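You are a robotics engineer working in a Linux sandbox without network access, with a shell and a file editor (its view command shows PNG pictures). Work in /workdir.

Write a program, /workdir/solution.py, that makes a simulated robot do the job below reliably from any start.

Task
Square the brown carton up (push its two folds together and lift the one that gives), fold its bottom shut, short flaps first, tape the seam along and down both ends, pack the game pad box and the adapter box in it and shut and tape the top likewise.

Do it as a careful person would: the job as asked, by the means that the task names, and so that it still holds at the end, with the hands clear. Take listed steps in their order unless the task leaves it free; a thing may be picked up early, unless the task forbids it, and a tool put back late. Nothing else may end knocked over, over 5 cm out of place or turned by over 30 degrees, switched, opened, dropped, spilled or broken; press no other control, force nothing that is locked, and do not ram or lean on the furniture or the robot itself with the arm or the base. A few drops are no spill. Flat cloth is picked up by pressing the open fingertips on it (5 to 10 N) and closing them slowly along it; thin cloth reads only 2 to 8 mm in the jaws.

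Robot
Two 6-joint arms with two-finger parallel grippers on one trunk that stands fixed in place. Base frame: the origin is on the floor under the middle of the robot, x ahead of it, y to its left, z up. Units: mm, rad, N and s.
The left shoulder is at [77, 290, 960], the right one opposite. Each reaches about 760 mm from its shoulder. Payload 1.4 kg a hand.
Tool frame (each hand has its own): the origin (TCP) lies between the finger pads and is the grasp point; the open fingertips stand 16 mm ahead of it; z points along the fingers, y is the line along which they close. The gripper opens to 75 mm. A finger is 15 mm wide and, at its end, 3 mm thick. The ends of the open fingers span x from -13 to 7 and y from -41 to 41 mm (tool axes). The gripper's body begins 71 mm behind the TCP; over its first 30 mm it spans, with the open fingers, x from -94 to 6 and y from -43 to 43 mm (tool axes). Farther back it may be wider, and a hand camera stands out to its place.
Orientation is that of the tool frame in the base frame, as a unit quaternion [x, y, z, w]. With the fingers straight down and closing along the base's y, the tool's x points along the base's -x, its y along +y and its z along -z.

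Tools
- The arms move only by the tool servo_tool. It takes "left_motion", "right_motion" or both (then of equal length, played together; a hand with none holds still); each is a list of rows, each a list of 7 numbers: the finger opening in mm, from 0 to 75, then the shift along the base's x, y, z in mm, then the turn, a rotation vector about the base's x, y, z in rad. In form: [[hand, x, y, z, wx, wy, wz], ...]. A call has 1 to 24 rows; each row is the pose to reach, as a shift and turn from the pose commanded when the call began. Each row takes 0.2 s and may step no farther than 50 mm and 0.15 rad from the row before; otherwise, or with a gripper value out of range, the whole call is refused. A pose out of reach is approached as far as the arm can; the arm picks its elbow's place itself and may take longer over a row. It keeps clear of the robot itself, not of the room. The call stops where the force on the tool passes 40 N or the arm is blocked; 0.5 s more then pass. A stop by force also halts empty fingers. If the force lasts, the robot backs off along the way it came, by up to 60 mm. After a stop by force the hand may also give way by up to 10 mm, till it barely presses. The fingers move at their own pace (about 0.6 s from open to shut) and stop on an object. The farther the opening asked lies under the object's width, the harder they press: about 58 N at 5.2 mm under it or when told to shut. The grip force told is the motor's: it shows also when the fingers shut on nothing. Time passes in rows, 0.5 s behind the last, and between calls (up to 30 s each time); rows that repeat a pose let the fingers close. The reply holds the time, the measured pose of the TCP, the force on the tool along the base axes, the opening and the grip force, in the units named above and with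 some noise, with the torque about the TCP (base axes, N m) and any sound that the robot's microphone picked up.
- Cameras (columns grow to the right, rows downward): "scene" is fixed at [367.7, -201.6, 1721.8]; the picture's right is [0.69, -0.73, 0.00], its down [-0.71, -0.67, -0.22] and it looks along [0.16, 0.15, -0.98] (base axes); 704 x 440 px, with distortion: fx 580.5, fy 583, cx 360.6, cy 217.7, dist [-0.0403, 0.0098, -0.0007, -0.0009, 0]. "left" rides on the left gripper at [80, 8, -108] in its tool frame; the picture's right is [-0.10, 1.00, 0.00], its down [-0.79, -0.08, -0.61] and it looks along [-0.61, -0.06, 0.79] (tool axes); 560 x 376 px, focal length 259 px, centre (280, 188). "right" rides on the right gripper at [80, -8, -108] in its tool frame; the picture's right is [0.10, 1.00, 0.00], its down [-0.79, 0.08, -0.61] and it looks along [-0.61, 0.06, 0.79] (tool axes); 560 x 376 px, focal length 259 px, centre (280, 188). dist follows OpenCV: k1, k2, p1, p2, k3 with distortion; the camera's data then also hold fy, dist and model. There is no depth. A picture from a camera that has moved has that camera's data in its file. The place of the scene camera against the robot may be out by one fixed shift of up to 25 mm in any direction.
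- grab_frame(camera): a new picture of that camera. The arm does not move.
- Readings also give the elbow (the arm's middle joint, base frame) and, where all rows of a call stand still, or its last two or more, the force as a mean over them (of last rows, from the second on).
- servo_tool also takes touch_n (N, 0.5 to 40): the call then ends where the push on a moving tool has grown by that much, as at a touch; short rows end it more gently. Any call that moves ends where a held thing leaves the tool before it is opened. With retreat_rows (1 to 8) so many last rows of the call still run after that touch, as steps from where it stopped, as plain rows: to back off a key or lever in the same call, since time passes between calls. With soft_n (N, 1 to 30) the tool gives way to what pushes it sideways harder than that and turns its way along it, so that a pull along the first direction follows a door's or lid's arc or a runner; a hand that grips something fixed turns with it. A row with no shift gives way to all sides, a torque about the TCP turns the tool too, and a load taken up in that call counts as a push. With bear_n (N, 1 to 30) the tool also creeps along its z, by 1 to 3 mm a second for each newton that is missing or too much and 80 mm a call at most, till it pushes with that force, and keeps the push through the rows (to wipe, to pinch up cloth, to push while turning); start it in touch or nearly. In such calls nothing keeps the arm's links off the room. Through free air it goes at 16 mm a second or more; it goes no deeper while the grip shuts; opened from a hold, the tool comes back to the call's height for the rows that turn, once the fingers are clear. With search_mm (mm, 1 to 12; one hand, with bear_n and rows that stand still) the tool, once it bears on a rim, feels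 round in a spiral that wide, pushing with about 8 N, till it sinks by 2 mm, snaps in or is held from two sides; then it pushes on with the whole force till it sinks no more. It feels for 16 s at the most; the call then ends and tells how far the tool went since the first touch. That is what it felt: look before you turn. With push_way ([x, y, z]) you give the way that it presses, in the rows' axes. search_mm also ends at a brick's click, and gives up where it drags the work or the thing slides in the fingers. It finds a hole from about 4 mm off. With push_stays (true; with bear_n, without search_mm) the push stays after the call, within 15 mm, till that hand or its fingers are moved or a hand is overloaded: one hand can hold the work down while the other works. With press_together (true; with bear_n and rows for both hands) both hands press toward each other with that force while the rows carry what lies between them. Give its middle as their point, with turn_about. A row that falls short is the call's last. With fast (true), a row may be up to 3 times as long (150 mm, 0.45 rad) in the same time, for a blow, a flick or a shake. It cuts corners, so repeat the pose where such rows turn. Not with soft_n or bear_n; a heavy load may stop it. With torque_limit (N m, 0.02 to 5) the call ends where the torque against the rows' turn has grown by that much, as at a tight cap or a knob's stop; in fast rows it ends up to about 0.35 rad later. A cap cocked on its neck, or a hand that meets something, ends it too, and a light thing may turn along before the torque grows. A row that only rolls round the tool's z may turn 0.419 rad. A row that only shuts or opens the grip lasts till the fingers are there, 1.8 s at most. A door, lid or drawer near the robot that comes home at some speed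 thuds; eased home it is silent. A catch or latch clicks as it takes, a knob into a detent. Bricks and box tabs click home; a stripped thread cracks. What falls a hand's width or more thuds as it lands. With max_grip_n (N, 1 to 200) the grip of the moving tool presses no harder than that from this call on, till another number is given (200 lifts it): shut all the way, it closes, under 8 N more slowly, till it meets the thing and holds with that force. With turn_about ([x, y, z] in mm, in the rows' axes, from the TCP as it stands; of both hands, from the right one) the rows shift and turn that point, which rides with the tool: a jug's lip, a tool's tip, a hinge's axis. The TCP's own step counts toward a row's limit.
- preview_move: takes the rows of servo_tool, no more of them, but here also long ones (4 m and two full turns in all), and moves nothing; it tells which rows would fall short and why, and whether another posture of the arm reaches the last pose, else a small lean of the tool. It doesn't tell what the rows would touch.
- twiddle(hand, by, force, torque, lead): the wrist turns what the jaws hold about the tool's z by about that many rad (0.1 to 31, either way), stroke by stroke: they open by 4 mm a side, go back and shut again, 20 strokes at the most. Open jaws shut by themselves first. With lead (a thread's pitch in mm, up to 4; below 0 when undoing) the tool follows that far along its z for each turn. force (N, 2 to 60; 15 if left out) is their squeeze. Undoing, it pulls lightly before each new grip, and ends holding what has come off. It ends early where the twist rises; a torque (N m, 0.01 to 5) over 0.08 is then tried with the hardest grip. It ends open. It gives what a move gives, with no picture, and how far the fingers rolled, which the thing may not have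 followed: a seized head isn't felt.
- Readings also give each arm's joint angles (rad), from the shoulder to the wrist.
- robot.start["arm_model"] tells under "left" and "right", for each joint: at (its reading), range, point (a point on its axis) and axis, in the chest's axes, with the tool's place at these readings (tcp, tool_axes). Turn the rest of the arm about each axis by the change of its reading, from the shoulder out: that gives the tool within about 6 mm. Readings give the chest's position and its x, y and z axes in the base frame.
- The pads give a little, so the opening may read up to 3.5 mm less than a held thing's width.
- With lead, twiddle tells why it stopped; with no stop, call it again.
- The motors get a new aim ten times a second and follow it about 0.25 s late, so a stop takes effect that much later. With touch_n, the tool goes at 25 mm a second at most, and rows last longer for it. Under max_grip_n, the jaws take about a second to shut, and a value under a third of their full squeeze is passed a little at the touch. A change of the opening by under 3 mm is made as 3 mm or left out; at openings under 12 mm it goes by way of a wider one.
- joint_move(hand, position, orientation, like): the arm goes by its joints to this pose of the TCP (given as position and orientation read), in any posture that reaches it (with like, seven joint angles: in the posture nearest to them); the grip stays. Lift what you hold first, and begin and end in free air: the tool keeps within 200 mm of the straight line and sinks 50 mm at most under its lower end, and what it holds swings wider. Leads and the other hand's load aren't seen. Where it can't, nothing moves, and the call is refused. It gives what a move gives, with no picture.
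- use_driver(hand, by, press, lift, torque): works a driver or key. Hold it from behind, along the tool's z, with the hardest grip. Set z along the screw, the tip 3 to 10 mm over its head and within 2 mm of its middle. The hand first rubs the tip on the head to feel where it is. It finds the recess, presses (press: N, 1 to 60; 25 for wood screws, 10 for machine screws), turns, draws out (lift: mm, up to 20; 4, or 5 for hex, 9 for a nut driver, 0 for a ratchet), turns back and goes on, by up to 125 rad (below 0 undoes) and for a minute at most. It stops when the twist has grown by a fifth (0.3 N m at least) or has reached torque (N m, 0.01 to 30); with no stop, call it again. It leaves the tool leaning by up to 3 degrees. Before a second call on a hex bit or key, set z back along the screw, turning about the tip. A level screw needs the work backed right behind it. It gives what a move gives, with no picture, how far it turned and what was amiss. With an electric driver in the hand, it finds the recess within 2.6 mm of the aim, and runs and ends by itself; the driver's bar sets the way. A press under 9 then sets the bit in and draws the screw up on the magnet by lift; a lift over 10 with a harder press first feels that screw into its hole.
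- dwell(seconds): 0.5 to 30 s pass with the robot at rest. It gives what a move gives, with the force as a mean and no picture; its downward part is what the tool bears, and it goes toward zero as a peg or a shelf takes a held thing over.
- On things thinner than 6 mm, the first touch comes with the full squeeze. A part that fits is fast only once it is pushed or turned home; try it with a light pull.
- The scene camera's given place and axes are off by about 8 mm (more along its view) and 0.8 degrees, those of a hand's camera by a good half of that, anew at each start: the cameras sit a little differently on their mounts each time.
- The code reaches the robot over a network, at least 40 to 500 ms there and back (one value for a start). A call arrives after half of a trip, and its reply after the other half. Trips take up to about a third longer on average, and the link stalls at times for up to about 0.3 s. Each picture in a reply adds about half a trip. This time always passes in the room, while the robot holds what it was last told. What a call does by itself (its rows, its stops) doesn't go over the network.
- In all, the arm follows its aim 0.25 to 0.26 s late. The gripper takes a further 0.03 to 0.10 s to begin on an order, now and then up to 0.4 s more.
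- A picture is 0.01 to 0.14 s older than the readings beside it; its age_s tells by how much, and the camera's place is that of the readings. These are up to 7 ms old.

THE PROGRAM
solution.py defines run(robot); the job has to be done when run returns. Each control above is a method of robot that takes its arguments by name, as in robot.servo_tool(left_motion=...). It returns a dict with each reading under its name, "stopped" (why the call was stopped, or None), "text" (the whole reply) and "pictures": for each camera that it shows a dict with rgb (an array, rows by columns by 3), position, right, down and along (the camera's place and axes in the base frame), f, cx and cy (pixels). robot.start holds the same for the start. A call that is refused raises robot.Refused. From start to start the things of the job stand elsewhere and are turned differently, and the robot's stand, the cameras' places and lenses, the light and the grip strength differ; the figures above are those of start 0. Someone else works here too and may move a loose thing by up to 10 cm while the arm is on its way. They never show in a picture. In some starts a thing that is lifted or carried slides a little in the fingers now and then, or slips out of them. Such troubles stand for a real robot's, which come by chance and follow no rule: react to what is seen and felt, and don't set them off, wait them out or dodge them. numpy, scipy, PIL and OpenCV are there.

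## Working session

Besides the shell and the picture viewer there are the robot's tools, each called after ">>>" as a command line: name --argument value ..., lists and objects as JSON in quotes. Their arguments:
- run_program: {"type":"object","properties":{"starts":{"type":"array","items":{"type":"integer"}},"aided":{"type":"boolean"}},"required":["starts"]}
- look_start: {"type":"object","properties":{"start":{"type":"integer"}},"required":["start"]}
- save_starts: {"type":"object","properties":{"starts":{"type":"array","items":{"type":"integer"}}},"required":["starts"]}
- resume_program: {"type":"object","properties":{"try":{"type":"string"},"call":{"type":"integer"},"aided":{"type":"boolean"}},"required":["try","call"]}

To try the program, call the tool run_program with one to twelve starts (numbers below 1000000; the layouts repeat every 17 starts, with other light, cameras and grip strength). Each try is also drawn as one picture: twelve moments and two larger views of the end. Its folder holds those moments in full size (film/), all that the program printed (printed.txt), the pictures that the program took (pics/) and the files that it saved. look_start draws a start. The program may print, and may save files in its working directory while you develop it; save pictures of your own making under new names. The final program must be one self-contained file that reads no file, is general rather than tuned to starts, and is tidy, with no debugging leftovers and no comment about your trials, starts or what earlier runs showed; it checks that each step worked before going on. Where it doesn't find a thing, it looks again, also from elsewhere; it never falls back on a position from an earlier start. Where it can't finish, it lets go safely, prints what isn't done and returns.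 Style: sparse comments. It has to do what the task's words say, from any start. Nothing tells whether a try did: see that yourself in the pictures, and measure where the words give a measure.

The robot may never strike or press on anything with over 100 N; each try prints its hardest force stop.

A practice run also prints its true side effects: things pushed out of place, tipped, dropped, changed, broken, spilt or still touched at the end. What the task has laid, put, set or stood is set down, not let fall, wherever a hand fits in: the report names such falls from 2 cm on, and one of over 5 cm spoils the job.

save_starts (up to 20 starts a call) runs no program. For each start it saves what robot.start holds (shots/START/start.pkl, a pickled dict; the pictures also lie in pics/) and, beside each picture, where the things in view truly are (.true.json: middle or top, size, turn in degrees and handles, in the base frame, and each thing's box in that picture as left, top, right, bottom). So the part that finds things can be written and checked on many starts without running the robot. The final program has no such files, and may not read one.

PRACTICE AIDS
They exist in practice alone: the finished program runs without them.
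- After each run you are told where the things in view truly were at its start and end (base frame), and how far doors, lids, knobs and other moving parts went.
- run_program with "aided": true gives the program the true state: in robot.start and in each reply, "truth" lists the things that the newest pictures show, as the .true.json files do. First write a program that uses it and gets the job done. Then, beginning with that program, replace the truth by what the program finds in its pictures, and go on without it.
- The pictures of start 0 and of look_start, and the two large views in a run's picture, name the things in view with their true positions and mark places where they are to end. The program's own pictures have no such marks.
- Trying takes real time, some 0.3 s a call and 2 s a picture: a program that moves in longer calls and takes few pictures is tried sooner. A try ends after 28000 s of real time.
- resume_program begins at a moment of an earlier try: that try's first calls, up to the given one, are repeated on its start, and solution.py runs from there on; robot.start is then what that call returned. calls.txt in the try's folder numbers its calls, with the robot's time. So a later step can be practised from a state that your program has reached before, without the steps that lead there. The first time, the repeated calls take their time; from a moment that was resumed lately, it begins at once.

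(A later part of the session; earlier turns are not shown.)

```bash
cd /workdir && cat prog/5_job.py prog/a_run.py
```

```text
# ---------------------------------------------------------------- the workplace

SCENE_SPREAD = np.r_[16, 16, 22, np.radians([0.8, 0.8, 0.8])]
CAMERA = {h: vec(80, 8 * SIDE[h], -108) for h in HANDS}
CLEAR_SIGHT = unit((-0.3, 0, 0.95))


def parked(hand, bearing, radius=172):
    return tip_at(SHOULDER[hand] + vec(radius * cos(bearing), radius * sin(bearing), 30), pointing(bearing + 10, 85))


def out_of_sight(eye):
    """The pose in which the parked right arm hides the least of the work from a camera at this place."""
    rays = np.array([unit(point - eye) for point in product(range(280, 561, 40), range(-280, 81, 40), (740, 900))])

    def cost(bearing, radius):
        middles, radii = arm_balls("right", joints_for("right", parked("right", bearing, radius)), hand_balls("right", 75))
        hidden = np.linalg.norm(np.cross(rays[:, None], middles - eye), axis=-1) < radii
        return hidden.any(1).mean() - bearing / 1500 + radius / 8000

    return parked("right", *min(product(range(-35, -126, -15), (172, 300)), key=lambda c: cost(*c)))


class Job:
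    """The robot, what it knows of the things on the table, and its ways of finding them."""

    def __init__(self, robot):
        self.robot, self.arms, self.scene_errors = robot, Arms(robot), np.zeros(6)
        self.left, self.right = self.arms.left, self.arms.right
        self.carton, self.gun = Carton((420, -80, 0)), Gun("tape gun", (430, -490, 0))
        self.boxes = [Box("game pad box", (440, 170, 0), (135, 56, 40), BLUE),
                      Box("adapter box", (440, 230, 0), (90, 55, 50), GREEN)]
        self.edge, self.left.rest, self.right.rest = None, parked("left", -5), parked("right", -35)
        self.room = np.array([span((0, -900, 0), (900, 900, 810)), span((0, 385, 0), (900, 900, 2000)),
                              span((520, -500, 0), (900, 250, 1020))])

    def blocks(self, *but):
        things = [thing for thing in (self.carton, self.gun, *self.boxes) if thing.on_table and thing not in but]
        return np.concatenate([self.room] + [thing.blocks() for thing in things])

    def travel(self, grip=None, **goals):
        self.arms.travel(self.blocks(), grip, **goals)

    def park(self, *hands, grip=None):
        self.travel(grip, **{h: self.arms[h].rest for h in hands})

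    def look(self, camera):
        view = View(camera, self.arms.take(self.robot.grab_frame(camera=camera))["pictures"][camera])
        if camera in HANDS:
            view.posture, view.mount = self.arms[camera].posture(), inv(self.arms[camera].read) @ view.told
        view.T = self.camera_pose(view)
        return view

    def camera_pose(self, view, errors=None):
        if view.camera == "scene":
            return nudged(view.told, self.scene_errors if errors is None else errors)
        arm = self.arms[view.camera]
        errors = arm.errors if errors is None else errors
        return nudged(arm.true(view.posture, errors) @ view.mount, errors[9:])

    def viewpoints(self, hand, target, near, far, count, facing=Z, within=60, aside=0.25):
        """Free poses, as (joint angles, pose), from which the hand's camera sees the target beside the fingers."""
        arm, chance, blocks, found = self.arms[hand], self.arms.chance, self.blocks(), []
        for _ in range(max(60 * count, 3000)):
            R = pointing(chance.uniform(-140, 140), chance.uniform(20, 115)) @ rot(Z * chance.uniform(-2.2, 2.2))
            sight = R @ unit(CLEAR_SIGHT + Y * chance.uniform(-aside, aside))
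            T = pose(target - sight * chance.uniform(near, far) - R @ CAMERA[hand], R)
            if sight @ facing < -cos(within) and arm.margin(T) > 0.15:
                q = joints_for(hand, T)
                if self.arms.room(hand, q, blocks, 75).min() > 25:
                    found.append((q, T))
                    if len(found) == count:
                        break
        return found

    def find(self, thing, *hands, reach=(130, 130, 30)):
        """Looks for a thing from above and, if need be, moves these hands out of the way and looks with them."""
        if thing.locate([self.look("scene")], reach):
            return
        views = []
        for k, h in enumerate(hands * 5):
            place = thing.glimpse if k % 2 and thing.glimpse is not None else thing.place
            target = at(placed(*place), thing.hull().mean((0, 1)))
            for _, T in self.viewpoints(h, target, 300, 460, 1, within=45 if thing.maybe else 60):
                self.travel(**{h: T})
            views = views[-1:] + [self.look(h)]
            found = thing.locate(views + [self.look("scene")], reach)
            self.park(h)
            if found:
                return
            reach = np.maximum(reach, (200, 200, 48))
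        raise Failed(f"the {thing.name} is not to be found")

    def approach(self, thing, goals, grip, cameras=("scene",)):
        """Brings the hands to the poses that goals() gives for the thing's place, anew if it is moved meanwhile."""
        first, hidden = thing.place, False
        for _ in range(4):
            before, poses = thing.place, goals()
            self.travel(grip, **poses)
            views = [self.look(camera) for camera in cameras]
            if not (thing.still_there(views) or hidden and thing.colours(views)[1] < thing.STRAY):
                self.park(*poses)
                self.find(thing, *poses)
                hidden = thing.moved(before) < 15
            elif thing.moved(before) < 12:
                return
            require(thing is not self.carton or thing.moved(first) < 40, "the carton has been moved")
        raise Failed(f"the {thing.name} does not stay in its place")

    def confirm(self, thing, *cameras):
        """A last look before the fingers touch it."""
        _, bare = thing.colours([self.look(camera) for camera in cameras])
        log('   confirm', thing.name, bare)
        require(bare < thing.STRAY + 0.1, f"the {thing.name} has been moved")

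    def lift(self, hand, thing, grip, height):
        """Takes a thing that lies under the hand."""
        arms, arm, T = self.arms, self.arms[hand], thing.T @ grip
        arms.go(step=13, **{hand: shifted(T, 24 * Z)})
        arms.settle(**{hand: shifted(T, 24 * Z)})
        self.confirm(thing, hand)
        arms.go(step=8, rest=1, **{hand: shifted(arm.aim, -24 * Z)})
        log('   lift', thing.name, arm.tip - at(T, TIP))
        require(arms.miss(**{hand: T}) < 11, f"the fingers do not get down beside the {thing.name}")
        arms.fingers(options={"max_grip_n": thing.SQUEEZE}, **{hand: 0})
        require(abs(arm.width - thing.width) < 8, f"the {thing.name} is not between the fingers")
        thing.taken(grip)
        arm.carry(thing)
        arms.go(step=12, **{hand: shifted(T, height * Z)})
        require(arm.holding, f"the {thing.name} has slipped out")

    def lay(self, hand, place):
        """Sets down what the hand holds over this place."""
        arms, thing = self.arms, self.arms[hand].held
        T = placed(*place) @ thing.grip
        require(arms[hand].holding, f"the {thing.name} has slipped out")
        arms.go(step=10, rest=1, **{hand: [shifted(T, 14 * Z), shifted(T, 2 * Z)]})
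        arms[hand].carry()
        thing.on_table, thing.place = True, place
        arms.go(step=5, rest=1, **{hand: T})
        arms.fingers(options={"max_grip_n": 200}, **{hand: min(thing.width + 32, 75)})
        arms.go(**{hand: shifted(T, 75 * Z)})

    def set_aside(self, hand, place):
        self.travel(**{hand: shifted(placed(*place) @ self.arms[hand].held.grip, 60 * Z)})
        self.lay(hand, place)

    def crowding(self, thing, place, *but):
        """By how much the thing would come too near to others or to the table's edge at this place."""
        balls = thing.balls()
        middles = at(placed(*place), balls[:, :3])
        tight = 20 - (distances(middles, self.blocks(thing, *but)[1:]) - balls[:, 3]).min()
        return 5 * max(tight, 0) + 3 * max(self.edge + 40 - middles[:, 0].min(), 0)

    def reaches(self, thing, place):
        """Whether the hand can take the thing from above at this place."""
        blocks, hand = self.blocks(thing)[1:], thing.HAND
        ways = ([shifted(placed(*place) @ grip, z * Z) for z in (0, 75)] for grip in thing.grips())
        return any(self.arms[hand].margin(*way) > 0 and self.arms.ease(hand, way, blocks, 75) > -0.08 for way in ways)

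    def haul(self, thing, goal):
        """Drags a thing to this place with a leaning hand."""
        arms, hand, width, plan = self.arms, thing.HAND, min(thing.width + 34, 75), []

        def way(*hold):
            T = thing.T @ thing.hold(*hold)
            low = at(T, [TIP + s * (width / 2 + 3) * Y for s in (-1, 1)])[:, 2].min()
            T = backed(T, max(TABLE_Z + 5 - low, 0) / -T[2, 2])
            there = shifted(T, np.r_[(goal - thing.place)[:2], 3])
            return {hand: [backed(T, 75), backed(T, 30), T, there, backed(there, 75)]}

        def above():
            plan[:] = self.easiest(product(thing.SPOTS, range(45, 136, 15), (1, -1), range(-36, 37, 9)), way, thing, width=width,
                                   cost=lambda x, pitch, side, tilt: (abs(pitch - 90) + 3 * abs(tilt) + abs(x - thing.SPOTS[0]) / 3) / 1000)
            return {hand: way(*plan)[hand][0]}

        self.approach(thing, above, {hand: width}, ("scene", hand))
        _, near, T, there, away = way(*plan)[hand]
        arms.go(step=12, **{hand: near})
        arms.settle(**{hand: near})
        arms.go(step=8, rest=1, **{hand: shifted(arms[hand].aim, (T - near)[:3, 3])})
        arms.fingers(options={"max_grip_n": 15}, **{hand: 0})
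        log('   haul', thing.name, thing.place, goal, arms[hand].tip - at(T, TIP), arms[hand].width)
        require(arms[hand].width > 12, f"the {thing.name} is not between the fingers")
        thing.taken(None)
        thing.fell(*goal[:2])
        arms.go(step=8, rest=2, **{hand: there})
        arms.fingers(options={"max_grip_n": 200}, **{hand: width})
        arms.go(step=10, **{hand: away})
        self.find(thing, hand)

    def fetch(self, thing):
        """Drags a thing that has got out of an upright hand's reach back into it."""
        def cost(place):
            out = np.linalg.norm((at(placed(*place), thing.SPOTS[0] * X) - SHOULDER[thing.HAND])[:2])
            return (max(out - 440, 0) + thing.moved(place) / 4
                    + sum(self.crowding(thing, thing.place + t * (place - thing.place)) for t in (0.5, 1)))

        for _ in range(4):
            if self.reaches(thing, thing.place):
                return
            self.haul(thing, min((thing.place + far * vec(cos(a), sin(a), 0) for far in (50, 90, 130, 170)
                                  for a in range(0, 360, 20)), key=cost))
        raise Failed(f"the {thing.name} does not come within reach")

    def easiest(self, options, ways, *but, width=60, cost=lambda *option: 0):
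        """The option whose ways (lists of poses, by hand) leave the arms enough room at the least cost."""
        blocks, best = self.blocks(*but)[1:], (np.inf, None)
        for option in sorted(options, key=lambda option: cost(*option)):
            if cost(*option) >= best[0]:
                break
            ease = min(self.arms.ease(h, poses, blocks, width) for h, poses in ways(*option).items())
            best = min(best, (cost(*option) + max(0.12 - ease, 0) + 5 * max(0.03 - ease, 0), option), key=lambda b: b[0])
        log('   easiest', best[1], best[0] - cost(*best[1]))
        require(best[0] - cost(*best[1]) < 1.2, "the hands have no room for their work")
        return best[1]

    def calibrate(self):
        """Learns the errors of the arms and the cameras from many views of the flat carton. Returns the views."""
        self.right.rest = out_of_sight(self.look("scene").T[:3, 3])
        self.park(*HANDS)
        views, flat = [self.look("scene")], self.carton.hull()
        self.carton.place, _ = search(views, self.carton.marks(self.carton.shape), self.carton.place, (220, 200, 50), (12, 12, 5))
        for h in HANDS:
            choice = self.viewpoints(h, at(self.carton.T, (0, -80, 0)), 280, 400, 200)
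            picked = choice[:1]
            while len(picked) < min(10, len(choice)):
                picked.append(max(choice, key=lambda c: min(
                    np.linalg.norm((c[0] - q) * (1.5, 1.5, 1.5, 1, 1, 0.5)) for q, _ in picked)))
            for k, (_, T) in enumerate(sorted(picked, key=lambda c: c[0][5] * SIDE[h])):
                self.travel(**{h: T})
                views += [self.look(camera) for camera in ([h, "scene"] if h == "right" and k % 2 else [h])]
            self.park(h)
        views.append(self.look("scene"))
        parts = {"scene": slice(3, 9), "left": slice(9, 24), "right": slice(24, 39)}

        def model(p):
            blocks = at(placed(*p[:3]), flat)
            return [(v, self.camera_pose(v, p[parts[v.camera]]), blocks, [CARD], [TABLE]) for v in views]

        p, _, matches = fit(model, np.r_[self.carton.place, np.zeros(6), Arm.USUAL, Arm.USUAL],
                            np.r_[40, 40, 10, SCENE_SPREAD, Arm.SPREAD, Arm.SPREAD], (45, 30, 14, 7, 3, 2, 2))
        log('calibrated', p[:3], matches)
        first, last = matches[[0, -1]]
        poor = sum(count < 35 for count, view in zip(matches, views) if view.camera in HANDS)
        if min(first, last) < max(25, 0.75 * max(first, last)) or poor > 5:
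            return None
        self.scene_errors, self.left.errors, self.right.errors = (p[part] for part in parts.values())
        self.carton.place = p[:3]
        for view in views:
            view.T = self.camera_pose(view)
        return views

    def survey(self):
        for thing in (self.gun, *self.boxes):
            thing.on_table = False
        views = self.calibrate() or self.calibrate() or self.calibrate()
        require(views, "the flat carton is not to be found")
        table, leaflet = TableMap(views), Leaflet("leaflet", (680, -130, 0))
        leaflet.place, worth = search([table], leaflet.marks(), leaflet.place, (176, 176, 30), (8, 8, 3))
        if worth < 0.6:
            leaflet.place = vec(table.near + 380, -130, 0)
        self.edge = table.near
        room = [span((table.near, table.right, 0), (1200, table.left, TABLE_Z)),
                span((-300, table.left - 10, 0), (1200, 900, 2000)), *leaflet.blocks()]
        for thing, hand in ((self.gun, "right"), *((box, "left") for box in self.boxes)):
            self.find(thing, hand, reach=(200, 170, 42))
            thing.on_table = True
        self.room = np.array(room)
        log('room', table.near, table.left, table.right, leaflet.place, worth)


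# ---------------------------------------------------------------- the whole job

STEPS = (("find the things", Job.survey),
         ("square the carton up", square_up),
         ("stand it bottom up", stand_up),
         ("fold the bottom's short flaps", fold_bottom_short_flaps),
         ("shut and tape the bottom", seal),
         ("turn the carton over", turn_over),
         ("pack the game pad box", pack_game_pad),
         ("pack the adapter box", pack_adapter),
         ("fold the top's short flaps", fold_top_short_flaps),
         ("shut and tape the top", seal),
         ("put the tape gun back", put_gun_back))


def start_afresh(job):
    job.park(*HANDS, grip={h: 75 for h in HANDS if not job.arms[h].held})
    for h in HANDS:
        job.arms.recentre(h)


def withdraw(job):
    """Frees the hands after a mishap, sets down what they still hold and parks them."""
    arms, troubles = job.arms, suppress(Failed, job.robot.Refused)
    arms.wait(1)
    for arm in (job.left, job.right):
        if arm.held and not arm.holding:
            arm.held.fell(*(arm.now @ inv(arm.held.grip))[:2, 3])
            arm.carry()
        if not arm.held and arm.grip == 0 and arm.width > 1.2:
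            with troubles:
                arms.fingers(**{arm.hand: min(arm.width + 30, 75)})
    with troubles:
        arms.go(step=10, **{h: arms[h].now for h in HANDS})
    for h in HANDS:
        if arms.miss(**{h: arms[h].rest}) > 30:
            with troubles:
                T = arms[h].now if arms[h].held else backed(arms[h].now, 45)
                arms.go(step=10, **{h: [T, shifted(leaned(h, T, 5), 45 * Z)]})
    for h in HANDS:
        if arms[h].held:
            with troubles:
                job.set_aside(h, gun_rest(job) if arms[h].held is job.gun else arms[h].held.place)
    with troubles:
        start_afresh(job)


def attempt(job, what, step, times=5):
    for _ in range(times):
        try:
            require(not (job.left.held or job.right.held), "a hand is not free")
            if job.left.astray or job.right.astray:
                start_afresh(job)
            step(job)
            return True
        except Exception as trouble:
            print(f"Trying to {what}: {trouble}.")
            withdraw(job)
    return False


def run(robot):
    job = Job(robot)
    for k, (what, step) in enumerate(STEPS):
        if not attempt(job, what, step):
            left = [what for what, _ in STEPS[k:-1]]
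            if not attempt(job, *STEPS[-1], times=1):
                left.append(STEPS[-1][0])
            if left:
                print("Not done: " + "; ".join(left) + ".")
                return
    print("The carton is packed and taped.")
```

```bash
cd /workdir && cat prog/6_square.py prog/7_flaps.py
```

```text
# ---------------------------------------------------------------- squaring up

LEFT_FOLD, RIGHT_FOLD = 111.0, -273.4


def leaning(F, y, z, lean, back=0.0):
    """Shut fingers on the middle line of the lying carton's walls, with the hand leaning to the left and back."""
    return F @ tip_at(vec(0, y, z), spin(Y, -back) @ aim((0, -sin(lean), -cos(lean)), -X))


def dragged(start, goal, share):
    """The flat carton's pose on its way from one place to another, turning about its middle."""
    middle = pose((0, -80, 0))
    return blend(placed(*start) @ middle, placed(*goal) @ middle, share) @ inv(middle)


def flat_place(job):
    """The place where the flat carton leaves the hands room at both folds, or None if it lies well enough."""
    now, blocks = job.carton.place, job.blocks(job.carton)[1:]
    rim = np.array([(x, y, 6) for x in np.linspace(-131, 131, 11) for y in np.linspace(-273, 113, 16)
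                    if abs(x) > 130 or abs(y + 80) > 190])
    hands = [(leaning(np.eye(4), LEFT_FOLD + 16, 0, 28), "left"), (leaning(np.eye(4), RIGHT_FOLD - 15, 0, 8), "right")]
    balls = np.vstack([np.c_[at(T, hand_balls(h, 0)[:, :3]), hand_balls(h, 0)[:, 3]] for T, h in hands])
    least = min(distances(at(job.carton.T, rim), blocks).min() - 1, 6)
    best_x = max(435, job.edge + 115)

    def cost(place):
        T = placed(*place)
        tight = np.maximum(0, [12 - distances(at(T, rim), blocks).min(),
                               4 - (distances(at(T, balls[:, :3]), blocks) - balls[:, 3]).min(),
                               job.edge + 25 - at(T, [(-51, 113, 0), (-51, -273, 0)])[:, 0].min(),
                               place[2] - (place[0] - 420) / 4])
        way = min(distances(at(dragged(now, place, t), rim), blocks).min() for t in (0.1, 0.3, 0.5, 0.75))
        return 8 * tight.sum() + 4 * max(least - way, 0) + np.linalg.norm((place - (best_x, -80, -2)) * (0.8, 0.3, 2))

    best = min((vec(*p) for p in product(best_x + np.arange(-40, 31, 10), range(-150, 11, 10), range(-14, 11, 4))), key=cost)
    log('flat place', now, cost(now), best, cost(best))
    return best if cost(now) > cost(best) + 22 else None


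def drag(job, goal):
    """Drags the flat carton under two fingertips."""
    arms, carton, holds = job.arms, job.carton, {}

    def on(h, share, z, x, y, roll, lean):
        R = leaned(h, tip_at(at(carton.T, (x, y, 0)), pointing(roll, 90)), lean)[:3, :3]
        return tip_at(at(dragged(carton.place, goal, share), (x, y, z)), R)

    def pressing(h, share, z, press, pull=0.0):
        T, ahead = (on(h, t, z, *holds[h]) for t in (share, share + 0.01))
        way = (ahead - T)[:3, 3]
        return loaded(h, T, (pull * way / max(np.linalg.norm(way), 0.2) - press * Z, TIP))

    def above():
        for h, ys in (("left", (65, 30, -5)), ("right", (-225, -190))):
            spots = [(x, y) for x in (0, -35, 35, -85, 85) for y in ys
                     if min(at(T, (x, y, 0))[0] for T in (carton.T, placed(*goal))) > job.edge + 25]
            holds[h] = job.easiest(
                [(*spot, roll, lean) for spot in spots or [(85, ys[0])] for roll in (0, -45, 45, -90, 90) for lean in (0, 7, 14)],
                lambda *hold: {h: [on(h, t, z, *hold) for t in (0, 1) for z in (6, 70)]}, carton, width=0,
                cost=lambda x, y, roll, lean: (abs(x) + abs(y - ys[0]) + abs(roll) / 4 + 2 * lean) / 2000)
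        return {h: on(h, 0, 70, *holds[h]) for h in HANDS}

    job.approach(carton, above, {h: 0 for h in HANDS})
    arms.go(step=10, rest=1, **{h: [pressing(h, 0, *p) for p in ((20, 0), (8, 4), (6, 8))] for h in HANDS})
    arms.go(step=7, turn=0.04, rest=2, **{h: [pressing(h, t, 6, 8, 2) for t in np.linspace(0, 1, 5)] for h in HANDS})
    arms.go(step=10, **{h: [pressing(h, 1, *p) for p in ((6, 4), (20, 0), (70, 0))] for h in HANDS})
    carton.place = goal


def lay_straight(job):
    for _ in range(4):
        job.find(job.carton, *HANDS)
        goal = flat_place(job) if job.carton.shape[0] < 8 else None
        if goal is None:
            return
        drag(job, goal)


def bend_open(job):
    """Pushes the two folds together, lifts the right one, and bends the walls so far that they spring back square."""
    arms, carton = job.arms, job.carton
    first = carton.shape[0] if carton.shape[0] > 6 else 0
    touch = {"left": vec(0, LEFT_FOLD, 0), "right": vec(0, RIGHT_FOLD, 0)}

    def across(angle):
        return unit((0, 220 + 160 * cos(angle), -160 * sin(angle)))

    def slid(angle):
        return np.interp(angle, (max(55, first), max(100, first + 15)), (0, np.clip(-170 - carton.place[1], -150, 0)))

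    def left(angle, force=0.0, off=(0, 0, 0)):
        _, y, z = touch["left"] + off + vec(0, slid(angle), np.interp(angle, (30, 50), (1, 14)))
        y += np.interp(angle, (30, 50, 90, 115), (0, -6, 4, 12))
        T = leaning(carton.T, y, z, np.interp(angle, (50, 115), (28, 55)))
        return loaded("left", T, (carton.T[:3, :3] @ vec(0, -force * across(angle)[1], -force * (angle < 35) / 5), TIP))

    def right(angle, force=0.0, off=(0, 0, 0)):
        r, c, s = np.interp(angle, (30, 90), (163, 152)), cos(angle), sin(angle)
        lift = r * s - 5 * max(c, 0) * (angle > 0) + np.interp(angle, (90, 170), (0, 6))
        _, y, z = touch["right"] + off + vec(0, slid(angle) + 163 - r * c - 3 * s, lift)
        push = force * across(angle) if angle <= 115 else vec(0, 1.5, -force)
        T = leaning(carton.T, y, z, np.interp(angle, (40, 115), (8, 38)), np.interp(angle, (40, 100), (0, 14)))
        return loaded("right", T, (carton.T[:3, :3] @ push, TIP))

    def apart(z, y=16.0):
        return {"left": left(first, 0, (0, y + first / 9, z)), "right": right(first, 0, (0, -y, z))}

    def tips():
        return {h: at(inv(carton.T), arms[h].tip) for h in HANDS}

    job.approach(carton, lambda: apart(90 if first < 45 else 50), {h: 0 for h in HANDS})
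    arms.go(**apart(15))
    job.confirm(carton, "scene")
    carton.maybe = [{"shape": vec(angle, 0, 0, 0, 0), "doubt": vec(doubt, 0.1, 0.1, 0.1, 0.1)}
                    for angle, doubt in ((91, 4), (60, 15), (25, 15), (2, 2))]
    if not first:
        arms.go(step=5, rest=2, **apart(-14))
        touch = {h: touch[h] + np.clip(tip - touch[h], -5, 5) * Z for h, tip in tips().items()}
        arms.go(step=5, rest=1, left=left(0, 0, (0, 16, -4)), right=right(0, 0, (0, -15, 0)))
        arms.go(step=3, rest=2, left=left(0, 0, (0, -6, -4)), right=right(0, 0, (0, 8, 0)))
        touch = {h: touch[h] + np.clip(tip - touch[h], -5, 5) * Y for h, tip in tips().items()}
        log('folds', *touch.values())
    else:
        arms.go(step=5, **apart(0, 6))
    for stage in (((2, 6), (2, 10), (8, 22), (15, 18)), ((22, 12), (30, 7), (45, 5.5), (55, 4)),
                  ((65, 4), (75, 4), (90, 4), (100, 4), (115, 4))):
        stage = [step for step in stage if step[0] > first]
        if stage:
            arms.go(left=[left(*step) for step in stage], right=[right(*step) for step in stage], step=10, rest=2)
            log('  arc', stage[-1], *tips().values())
            between_folds = gap(left(stage[-1][0]), right(stage[-1][0]))[0]
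            require(abs(gap(arms.left.now, arms.right.now)[0] - between_folds) < 60, "the fold does not lift")
    arms.go(right=right(116, 8), step=10, rest=2)
    held = tips()["left"][1] - 12 - LEFT_FOLD
    arms.go(left=[shifted(arms.left.now, carton.T[:3, :3] @ vec(0, 25, 40)), leaning(carton.T, held + 230, 170, 45)])
    arms.go(right=[right(125, 7), right(135, 6), right(150, 5)], step=10)
    log('  over', *tips().values())
    arms.wait(10)
    arms.go(right=[right(*step) for step in ((135, 1), (120, 1), (105, 0), (100, 0))]
            + [right(100, 0, (0, -55, 0)), right(100, 0, (0, -100, 60))], step=10)
    carton.place, carton.shape[0] = np.r_[at(carton.T, (0, held + 22, 0))[:2], carton.place[2]], 90


def square_up(job):
    lay_straight(job)
    if job.carton.shape[0] < 82:
        bend_open(job)
        job.park(*HANDS)
        job.find(job.carton, *HANDS)
    require(abs(job.carton.shape[0] - 90) < 8, "the walls do not stand square")


# ---------------------------------------------------------------- moving the carton by a flap

def pinching(crease, heading, pitch, side, twist, out=56):
    """Fingers on both faces of a flap; they point along the heading and down by the pitch, at its crease."""
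    z = vec(cos(heading) * cos(pitch), sin(heading) * cos(pitch), -sin(pitch))
    return pose(crease - out * z, aim(z, side * vec(-sin(heading), cos(heading), 0)) @ spin(Y, twist))


def work_place(job, x, yaw, inset, ways=None):
    """The place near this x where the standing carton has room to turn, stays `inset` behind the table's edge, and
    lets the hands go these ways."""
    ring = np.array([(140 * cos(a), 140 * sin(a), TABLE_Z + 20) for a in range(0, 360, 12)])
    blocks = job.blocks(job.carton)[1:]

    @cache
    def cost(*p):
        return (math.dist(p, (x, -80)) + 4 * max(job.edge + inset - p[0], 0)
                + 3 * max(15 - distances(ring + (*p, 0), blocks).min(), 0)) / 1000

    places = list(product(range(370, 480, 5), range(-150, -40, 5)))
    if ways is None:
        return vec(*min(places, key=lambda p: cost(*p)), yaw)
    return vec(*job.easiest(places, lambda *p: ways(placed(*p, yaw, TABLE_Z + job.carton.height)), job.carton,
                            cost=cost), yaw)


def stand_up(job):
    """Takes the lying tube by its upper near flap and tips it onto its far end."""
    arms, carton, plan = job.arms, job.carton, []

    def way(x, y, heading, twist):
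        top = vec(0, -80 * cos(carton.shape[0]), 1.5 + 80 * sin(carton.shape[0]))
        start = np.r_[at(carton.T, top)[:2], carton.place[2]]

        def tipped(angle, lift, pitch=None):
            *middle, yaw = start + min(angle / 70, 1) * (vec(x, y, heading) - start)
            C = placed(*middle, yaw, TABLE_Z + 131 * sin(angle) + 83 * cos(angle) + lift) @ pose(R=spin(Y, angle))
            return pinching(at(C, top - 51 * X), yaw, pitch or angle + 3, -1, twist, 54)

        steps = [(0, 0, 10), *((angle, 20) for angle in range(10, 71, 10)), (84, 12), (84, -2)]
        poses = [tipped(*step) for step in steps]
        away = shifted(leaned("right", poses[-1], 22), 62 * Z + spin(Z, heading) @ (8 * X))
        return {"right": [shifted(backed(tipped(0, 0, 30), 62), 62 * Z), backed(poses[0], 48), *poses, away]}

    def before():
        plan[:] = job.easiest(product(max(job.edge + 130, 405) + vec(0, 20), (-200, -170, -140), (38, 45, 52), (10, 15, 20, 25)),
                              way, carton, cost=lambda x, y, heading, twist: (heading + abs(twist - 15) - y / 10) / 2000)
        return {"right": way(*plan)["right"][0]}

    job.find(carton, "left")
    if carton.stance == ON_LEGS:
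        return
    job.approach(carton, before, {"right": 60}, ("scene", "right"))
    poses = way(*plan)["right"]
    pinch(job, poses[1:3])
    carton.maybe = [{"stance": ON_LEGS, "place": vec(*plan[:3]), "doubt": vec(4, 3, 3, 5, 3)},
                    {"stance": LYING, "place": carton.place}]
    arms.go(right=[loaded("right", T, (Z, 60 * Z)) for T in poses[3:-2]], step=12, turn=0.07)
    arms.go(right=poses[-2], step=5, rest=2)
    arms.fingers(right=45)
    arms.go(right=poses[-1], step=10)
    carton.stance, carton.place = ON_LEGS, vec(*plan[:3])
    job.find(carton, "left")
    require(carton.stance == ON_LEGS, "the carton does not stand")


def pinch(job, way):
    job.arms.go(right=way, step=10, rest=1)
    log('  pinch', job.arms.miss(right=way[-1]))
    require(job.arms.miss(right=way[-1]) < 16, "the fingers do not get over the flap")
    job.arms.fingers(right=0, options={"max_grip_n": 200})
    require(1.2 < job.right.width < 8, "the flap is not between the fingers")


def over_flap(T):
    """The way up from a pinch on a standing flap."""
    return [T, shifted(leaned("right", T, 6), 28 * Z), shifted(leaned("right", T, 15), 58 * Z)]


def carry(job, goal, within=14):
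    """Moves the standing carton to this place by its near long flap, in as many goes as the wrist needs."""
    arms, carton, plan, lead = job.arms, job.carton, [], np.zeros(3)
    lift = 6 if carton.stance == ON_LEGS else 2

    def held(share, side, twist, z=0.0):
        x, y, yaw = carton.place + share * (goal + lead - carton.place)
        crease = at(placed(x, y, yaw, TABLE_Z + carton.height + 4 + z), (-81.5, 80 * cos(carton.shape[0]), 0))
        return pinching(crease, yaw, 87, side, twist)

    def way(share, side, twist):
        return {"right": [*over_flap(held(0, side, twist))[::-1],
                          *(held(t * share, side, twist, lift) for t in (0, 0.33, 0.67, 1)),
                          *over_flap(held(share, side, twist))]}

    def above():
        plan[:] = job.easiest(product((1, 0.8, 0.6, 0.45, 0.3), (-1, 1), range(-25, 26, 5)), way, carton,
                              cost=lambda share, side, twist: 0.3 * (1 - share) + abs(twist) / 3000)
        return {"right": way(*plan)["right"][0]}

    for _ in range(5):
        job.find(carton, "left")
        if np.linalg.norm((carton.place - goal) * (1, 0.6, 2.5)) < within:
            return
        if plan and plan[0] == 1:
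            lead += np.clip(0.7 * (goal - carton.place), (-12, -12, -3), (12, 12, 3))
        job.approach(carton, above, {"right": 45})
        poses = way(*plan)["right"]
        log('carry', carton.place, goal, plan)
        pinch(job, poses[1:3])
        arms.go(right=poses[3:-2], step=7, turn=0.06, rest=2)
        arms.fingers(right=36)
        arms.go(right=poses[-2:], step=12)
        carton.place = carton.place + plan[0] * (goal - carton.place)
    raise Failed("the carton does not get to its place")


# ---------------------------------------------------------------- folding the flaps

def on_short_flap(C, hand, angle, off=0.0, force=0.0, x=0.0):
    out = Y * SIDE[hand]
    along, normal = Z * cos(angle) - out * sin(angle), out * cos(angle) + Z * sin(angle)
    R = pointing(-90 * SIDE[hand], np.interp(angle, (0, 90, 135), (42, 50, 62)))
    T = C @ tip_at(x * X + 110 * out + 55 * along + (6 + off) * normal, R)
    return loaded(hand, T, (-force * C[:3, :3] @ normal, TIP))


def push_short_flaps(job, grip, left_x, left_end):
    """Pushes both short flaps in at once, so far that they spring back level, and leaves the hands on them."""
    arms, carton, x = job.arms, job.carton, {"left": left_x, "right": 0}
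    carry(job, work_place(job, 400, -7, 100))
    job.approach(carton, lambda: {h: on_short_flap(carton.mouth, h, 0, 40, 0, x[h]) for h in HANDS}, grip)
    C, end = carton.mouth, {"left": left_end, "right": 152}
    arms.go(rest=1, **{h: on_short_flap(C, h, 0, 12, 0, x[h]) for h in HANDS})
    job.confirm(carton, "scene")
    steps = [(3, 1), (10, 1), *((angle, 3) for angle in range(20, 141, 10)), (152, 4)]
    arms.go(step=6, **{h: [on_short_flap(C, h, min(angle, end[h]), 0, force, x[h]) for angle, force in steps] for h in HANDS})
    log('short', *(at(inv(C), arms[h].tip) for h in HANDS))
    require(arms.miss(**{h: on_short_flap(C, h, end[h], 0, 0, x[h]) for h in HANDS}) < 15, "a short flap does not fold")
    arms.wait(9)
    carton.shape[[RIGHT, LEFT]] = 86
    return C


def off_short_flap(C, hand):
    return [on_short_flap(C, hand, angle) for angle in (130, 110, 90, 70)] + [on_short_flap(C, hand, 60, 50)]


def fold_bottom_short_flaps(job):
    C = push_short_flaps(job, {h: 75 for h in HANDS}, 0, 152)
    job.arms.go(step=8, **{h: off_short_flap(C, h) for h in HANDS})
    job.park("left")
    job.find(job.carton, "left")


def fold_top_short_flaps(job):
    """The boxes keep the left flap from being bent far enough, so it is held down till the far long flap catches it."""
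    arms, carton = job.arms, job.carton
    if carton.shape[FAR] > 15:
        return
    C = push_short_flaps(job, {"left": 0, "right": 75}, -25, 105)
    holding = loaded("left", C @ tip_at(vec(-30, 66, 0), pointing(-90, 38)), (-4 * Z, TIP))
    arms.go(step=8, rest=1, left=holding, right=off_short_flap(C, "right"))
    arms.go(right=shifted(arms.right.aim, vec(0, -50, 70)))

    def tucking(angle, twist, out=56):
        return pinching(at(carton.mouth, (81.5, -62, 4)), carton.place[2], 90 - angle, -1, twist, out)

    twist, = job.easiest([(t,) for t in range(-35, -9, 5)], lambda t: {"right": [tucking(0, t, 112), tucking(0, t), tucking(54, t)]},
                         carton, cost=lambda t: abs(t + 20) / 1000)
    job.approach(carton, lambda: {"right": tucking(0, twist, 112)}, {"right": 40})
    pinch(job, [tucking(0, twist)])
    arms.go(step=5, turn=0.04, right=[loaded("right", tucking(angle, twist), (-3 * Z, np.zeros(3)), torque=-0.5 * C[:3, 1])
                                      for angle in (15, 30, 42, 54)])
    arms.wait(5)
    require(job.right.width > 1.2, "the long flap has slipped out")
    arms.go(right=tucking(31, twist), step=5, turn=0.05, rest=1)
    arms.fingers(right=30)
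    arms.go(right=tucking(29, twist, 115), step=10)
    arms.go(left=[backed(arms.left.aim, 20), shifted(backed(arms.left.aim, 60), 20 * Z)], step=10)
    carton.shape[FAR] = 29
    job.park("left")
    job.find(carton, "left")


class LongFlap:
    """The far flap with the left hand's shut fingers, or the near one with the right hand's open fingers, at
    `along` on the seam."""

    def __init__(self, C, hand, along, pitches):
        self.hand, self.out, self.pitches = hand, C[:3, 0] * SIDE[hand], pitches
        self.crease = at(C, (80 * SIDE[hand], along, 4))
        self.heading = math.degrees(math.atan2(C[1, 0], C[0, 0])) + (-140 if hand == "left" else 0)

    def normal(self, angle):
        return self.out * cos(angle) + Z * sin(angle)

    def touch(self, angle, radius, off=0.0, force=0.0, push=None):
        tip = self.crease + radius * self.normal(angle + 90) + (8 + off) * self.normal(angle)
        T = tip_at(tip, pointing(self.heading, np.interp(angle, (10, 70), self.pitches)))
        return loaded(self.hand, T, (-force * self.normal(angle if push is None else push), TIP))

    def read(self, arms):
        """The flap's angle and the fingertips' distance from its crease."""
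        d = arms[self.hand].tip - self.crease
        radius = math.sqrt(max((d @ self.out) ** 2 + d[2] ** 2 - 64, 1))
        return math.degrees(math.atan2(-d @ self.out, d[2]) + math.atan2(8, radius)), radius


def first_touch(angle):
    return min(angle, 45) if angle > 15 else -4


def fold(job, flap, back, height):
    """Folds a long flap down in small steps, while the other hand backs the carton at this height."""
    arms, side = job.arms, FAR if flap.hand == "left" else NEAR
    angle, force, radius = first_touch(job.carton.shape[side]), 4.2, 58
    home, backing = flap.crease, at(back.touch(0, height, -1), TIP)
    arms.go(step=8, **{flap.hand: [flap.touch(0, 58, 13), flap.touch(angle, 58, 5 if side == FAR else 8)],
                       back.hand: [back.touch(0, height, 10), back.touch(0, height, 1)]})
    for _ in range(18):
        push = max(angle, 0) + 3
        sideways = force * cos(push)
        arms.go(step=8, **{flap.hand: flap.touch(min(angle + 11, 88), 58 + np.clip((58 - radius) / 2, -8, 8), 0, force, push),
                           back.hand: back.touch(0, height, -1, max(sideways - 0.25 * force * sin(push), 0))})
        give = (arms[back.hand].tip - backing) @ back.out
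        flap.crease = home - flap.out * (max(give, -4) + 0.9 * sideways)
        angle, radius = flap.read(arms)
        force = np.clip(-arms[flap.hand].exerted() @ flap.normal(angle), 4.8, 9)
        log('   fold', flap.hand, angle, radius, force, give)
        require(abs(give) < 35 and 20 < radius < 90, "the carton gives way under a long flap")
        job.carton.shape[side] = max(job.carton.shape[side], angle / 2)
        if angle > 78:
            flap.crease = home - flap.out * max(give, -4)
            arms.go(step=8, rest=2, **{flap.hand: flap.touch(90, 56, 0, 9), back.hand: back.touch(0, height, 6)})
            return
    raise Failed("a long flap does not fold")


def straddling(C, z=0.0, force=0.0, x=0.0, y=75.0):
    """The left hand's open fingers on both long flaps."""
    return loaded("left", C @ tip_at(vec(x, y, 13 + z), pointing(-90, 52)), (-force * Z, TIP))


def long_flaps(C, along, right_pitches):
    return LongFlap(C, "left", along, (30, 40)), LongFlap(C, "right", along, right_pitches)


def fold_far_flap(job):
    """Bends the far long flap down and lets it spring back half way."""
    arms, carton = job.arms, job.carton

    def beside():
        far, near = long_flaps(carton.mouth, 0, (40, 40))
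        return {"left": far.touch(0, 60, 30), "right": near.touch(0, 40, 35)}

    job.approach(carton, beside, {"left": 0, "right": 75})
    far, near = long_flaps(carton.mouth, 0, (40, 40))
    fold(job, far, near, 24)
    arms.wait(6)
    arms.go(step=10, left=[far.touch(70, 58, 5), far.touch(45, 58, 20), far.touch(10, 40, 30)], right=near.touch(0, 40, 35))
    carton.shape[FAR] = 52


def fold_near_flap(job):
    """Folds the near long flap down and keeps it there till the left hand holds both."""
    arms, carton = job.arms, job.carton

    def beside():
        far, near = long_flaps(carton.mouth, -50, (76, 66))
        return {"left": far.touch(0, 10, 30), "right": near.touch(0, 70, 30)}

    job.approach(carton, beside, {"left": 0, "right": 75})
    far, near = long_flaps(carton.mouth, -50, (76, 66))
    fold(job, near, far, -6)
    carton.shape[NEAR] = 90
    arms.go(left=shifted(far.touch(0, 20, 25), 50 * Y))
    hold_shut(job)
    arms.go(step=10, right=[near.touch(90, 56), near.touch(90, 56, 50)])


def hold_shut(job):
    arms, carton = job.arms, job.carton
    job.approach(carton, lambda: {"left": straddling(carton.mouth, 75)}, {"left": 75})
    C = carton.mouth
    arms.go(step=7, rest=2, left=[straddling(C, *step) for step in ((45, 0, -3), (25, 3, -6), (5, 6, -6), (0, 10, -4), (0, 16, -2))])
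    log('straddle', at(inv(C), arms.left.tip))
    require(arms.miss(left=straddling(C)) < 25 and at(inv(C), arms.left.tip)[2] < 24, "the long flaps do not lie flat")
    carton.shape[[NEAR, FAR]] = 90
```

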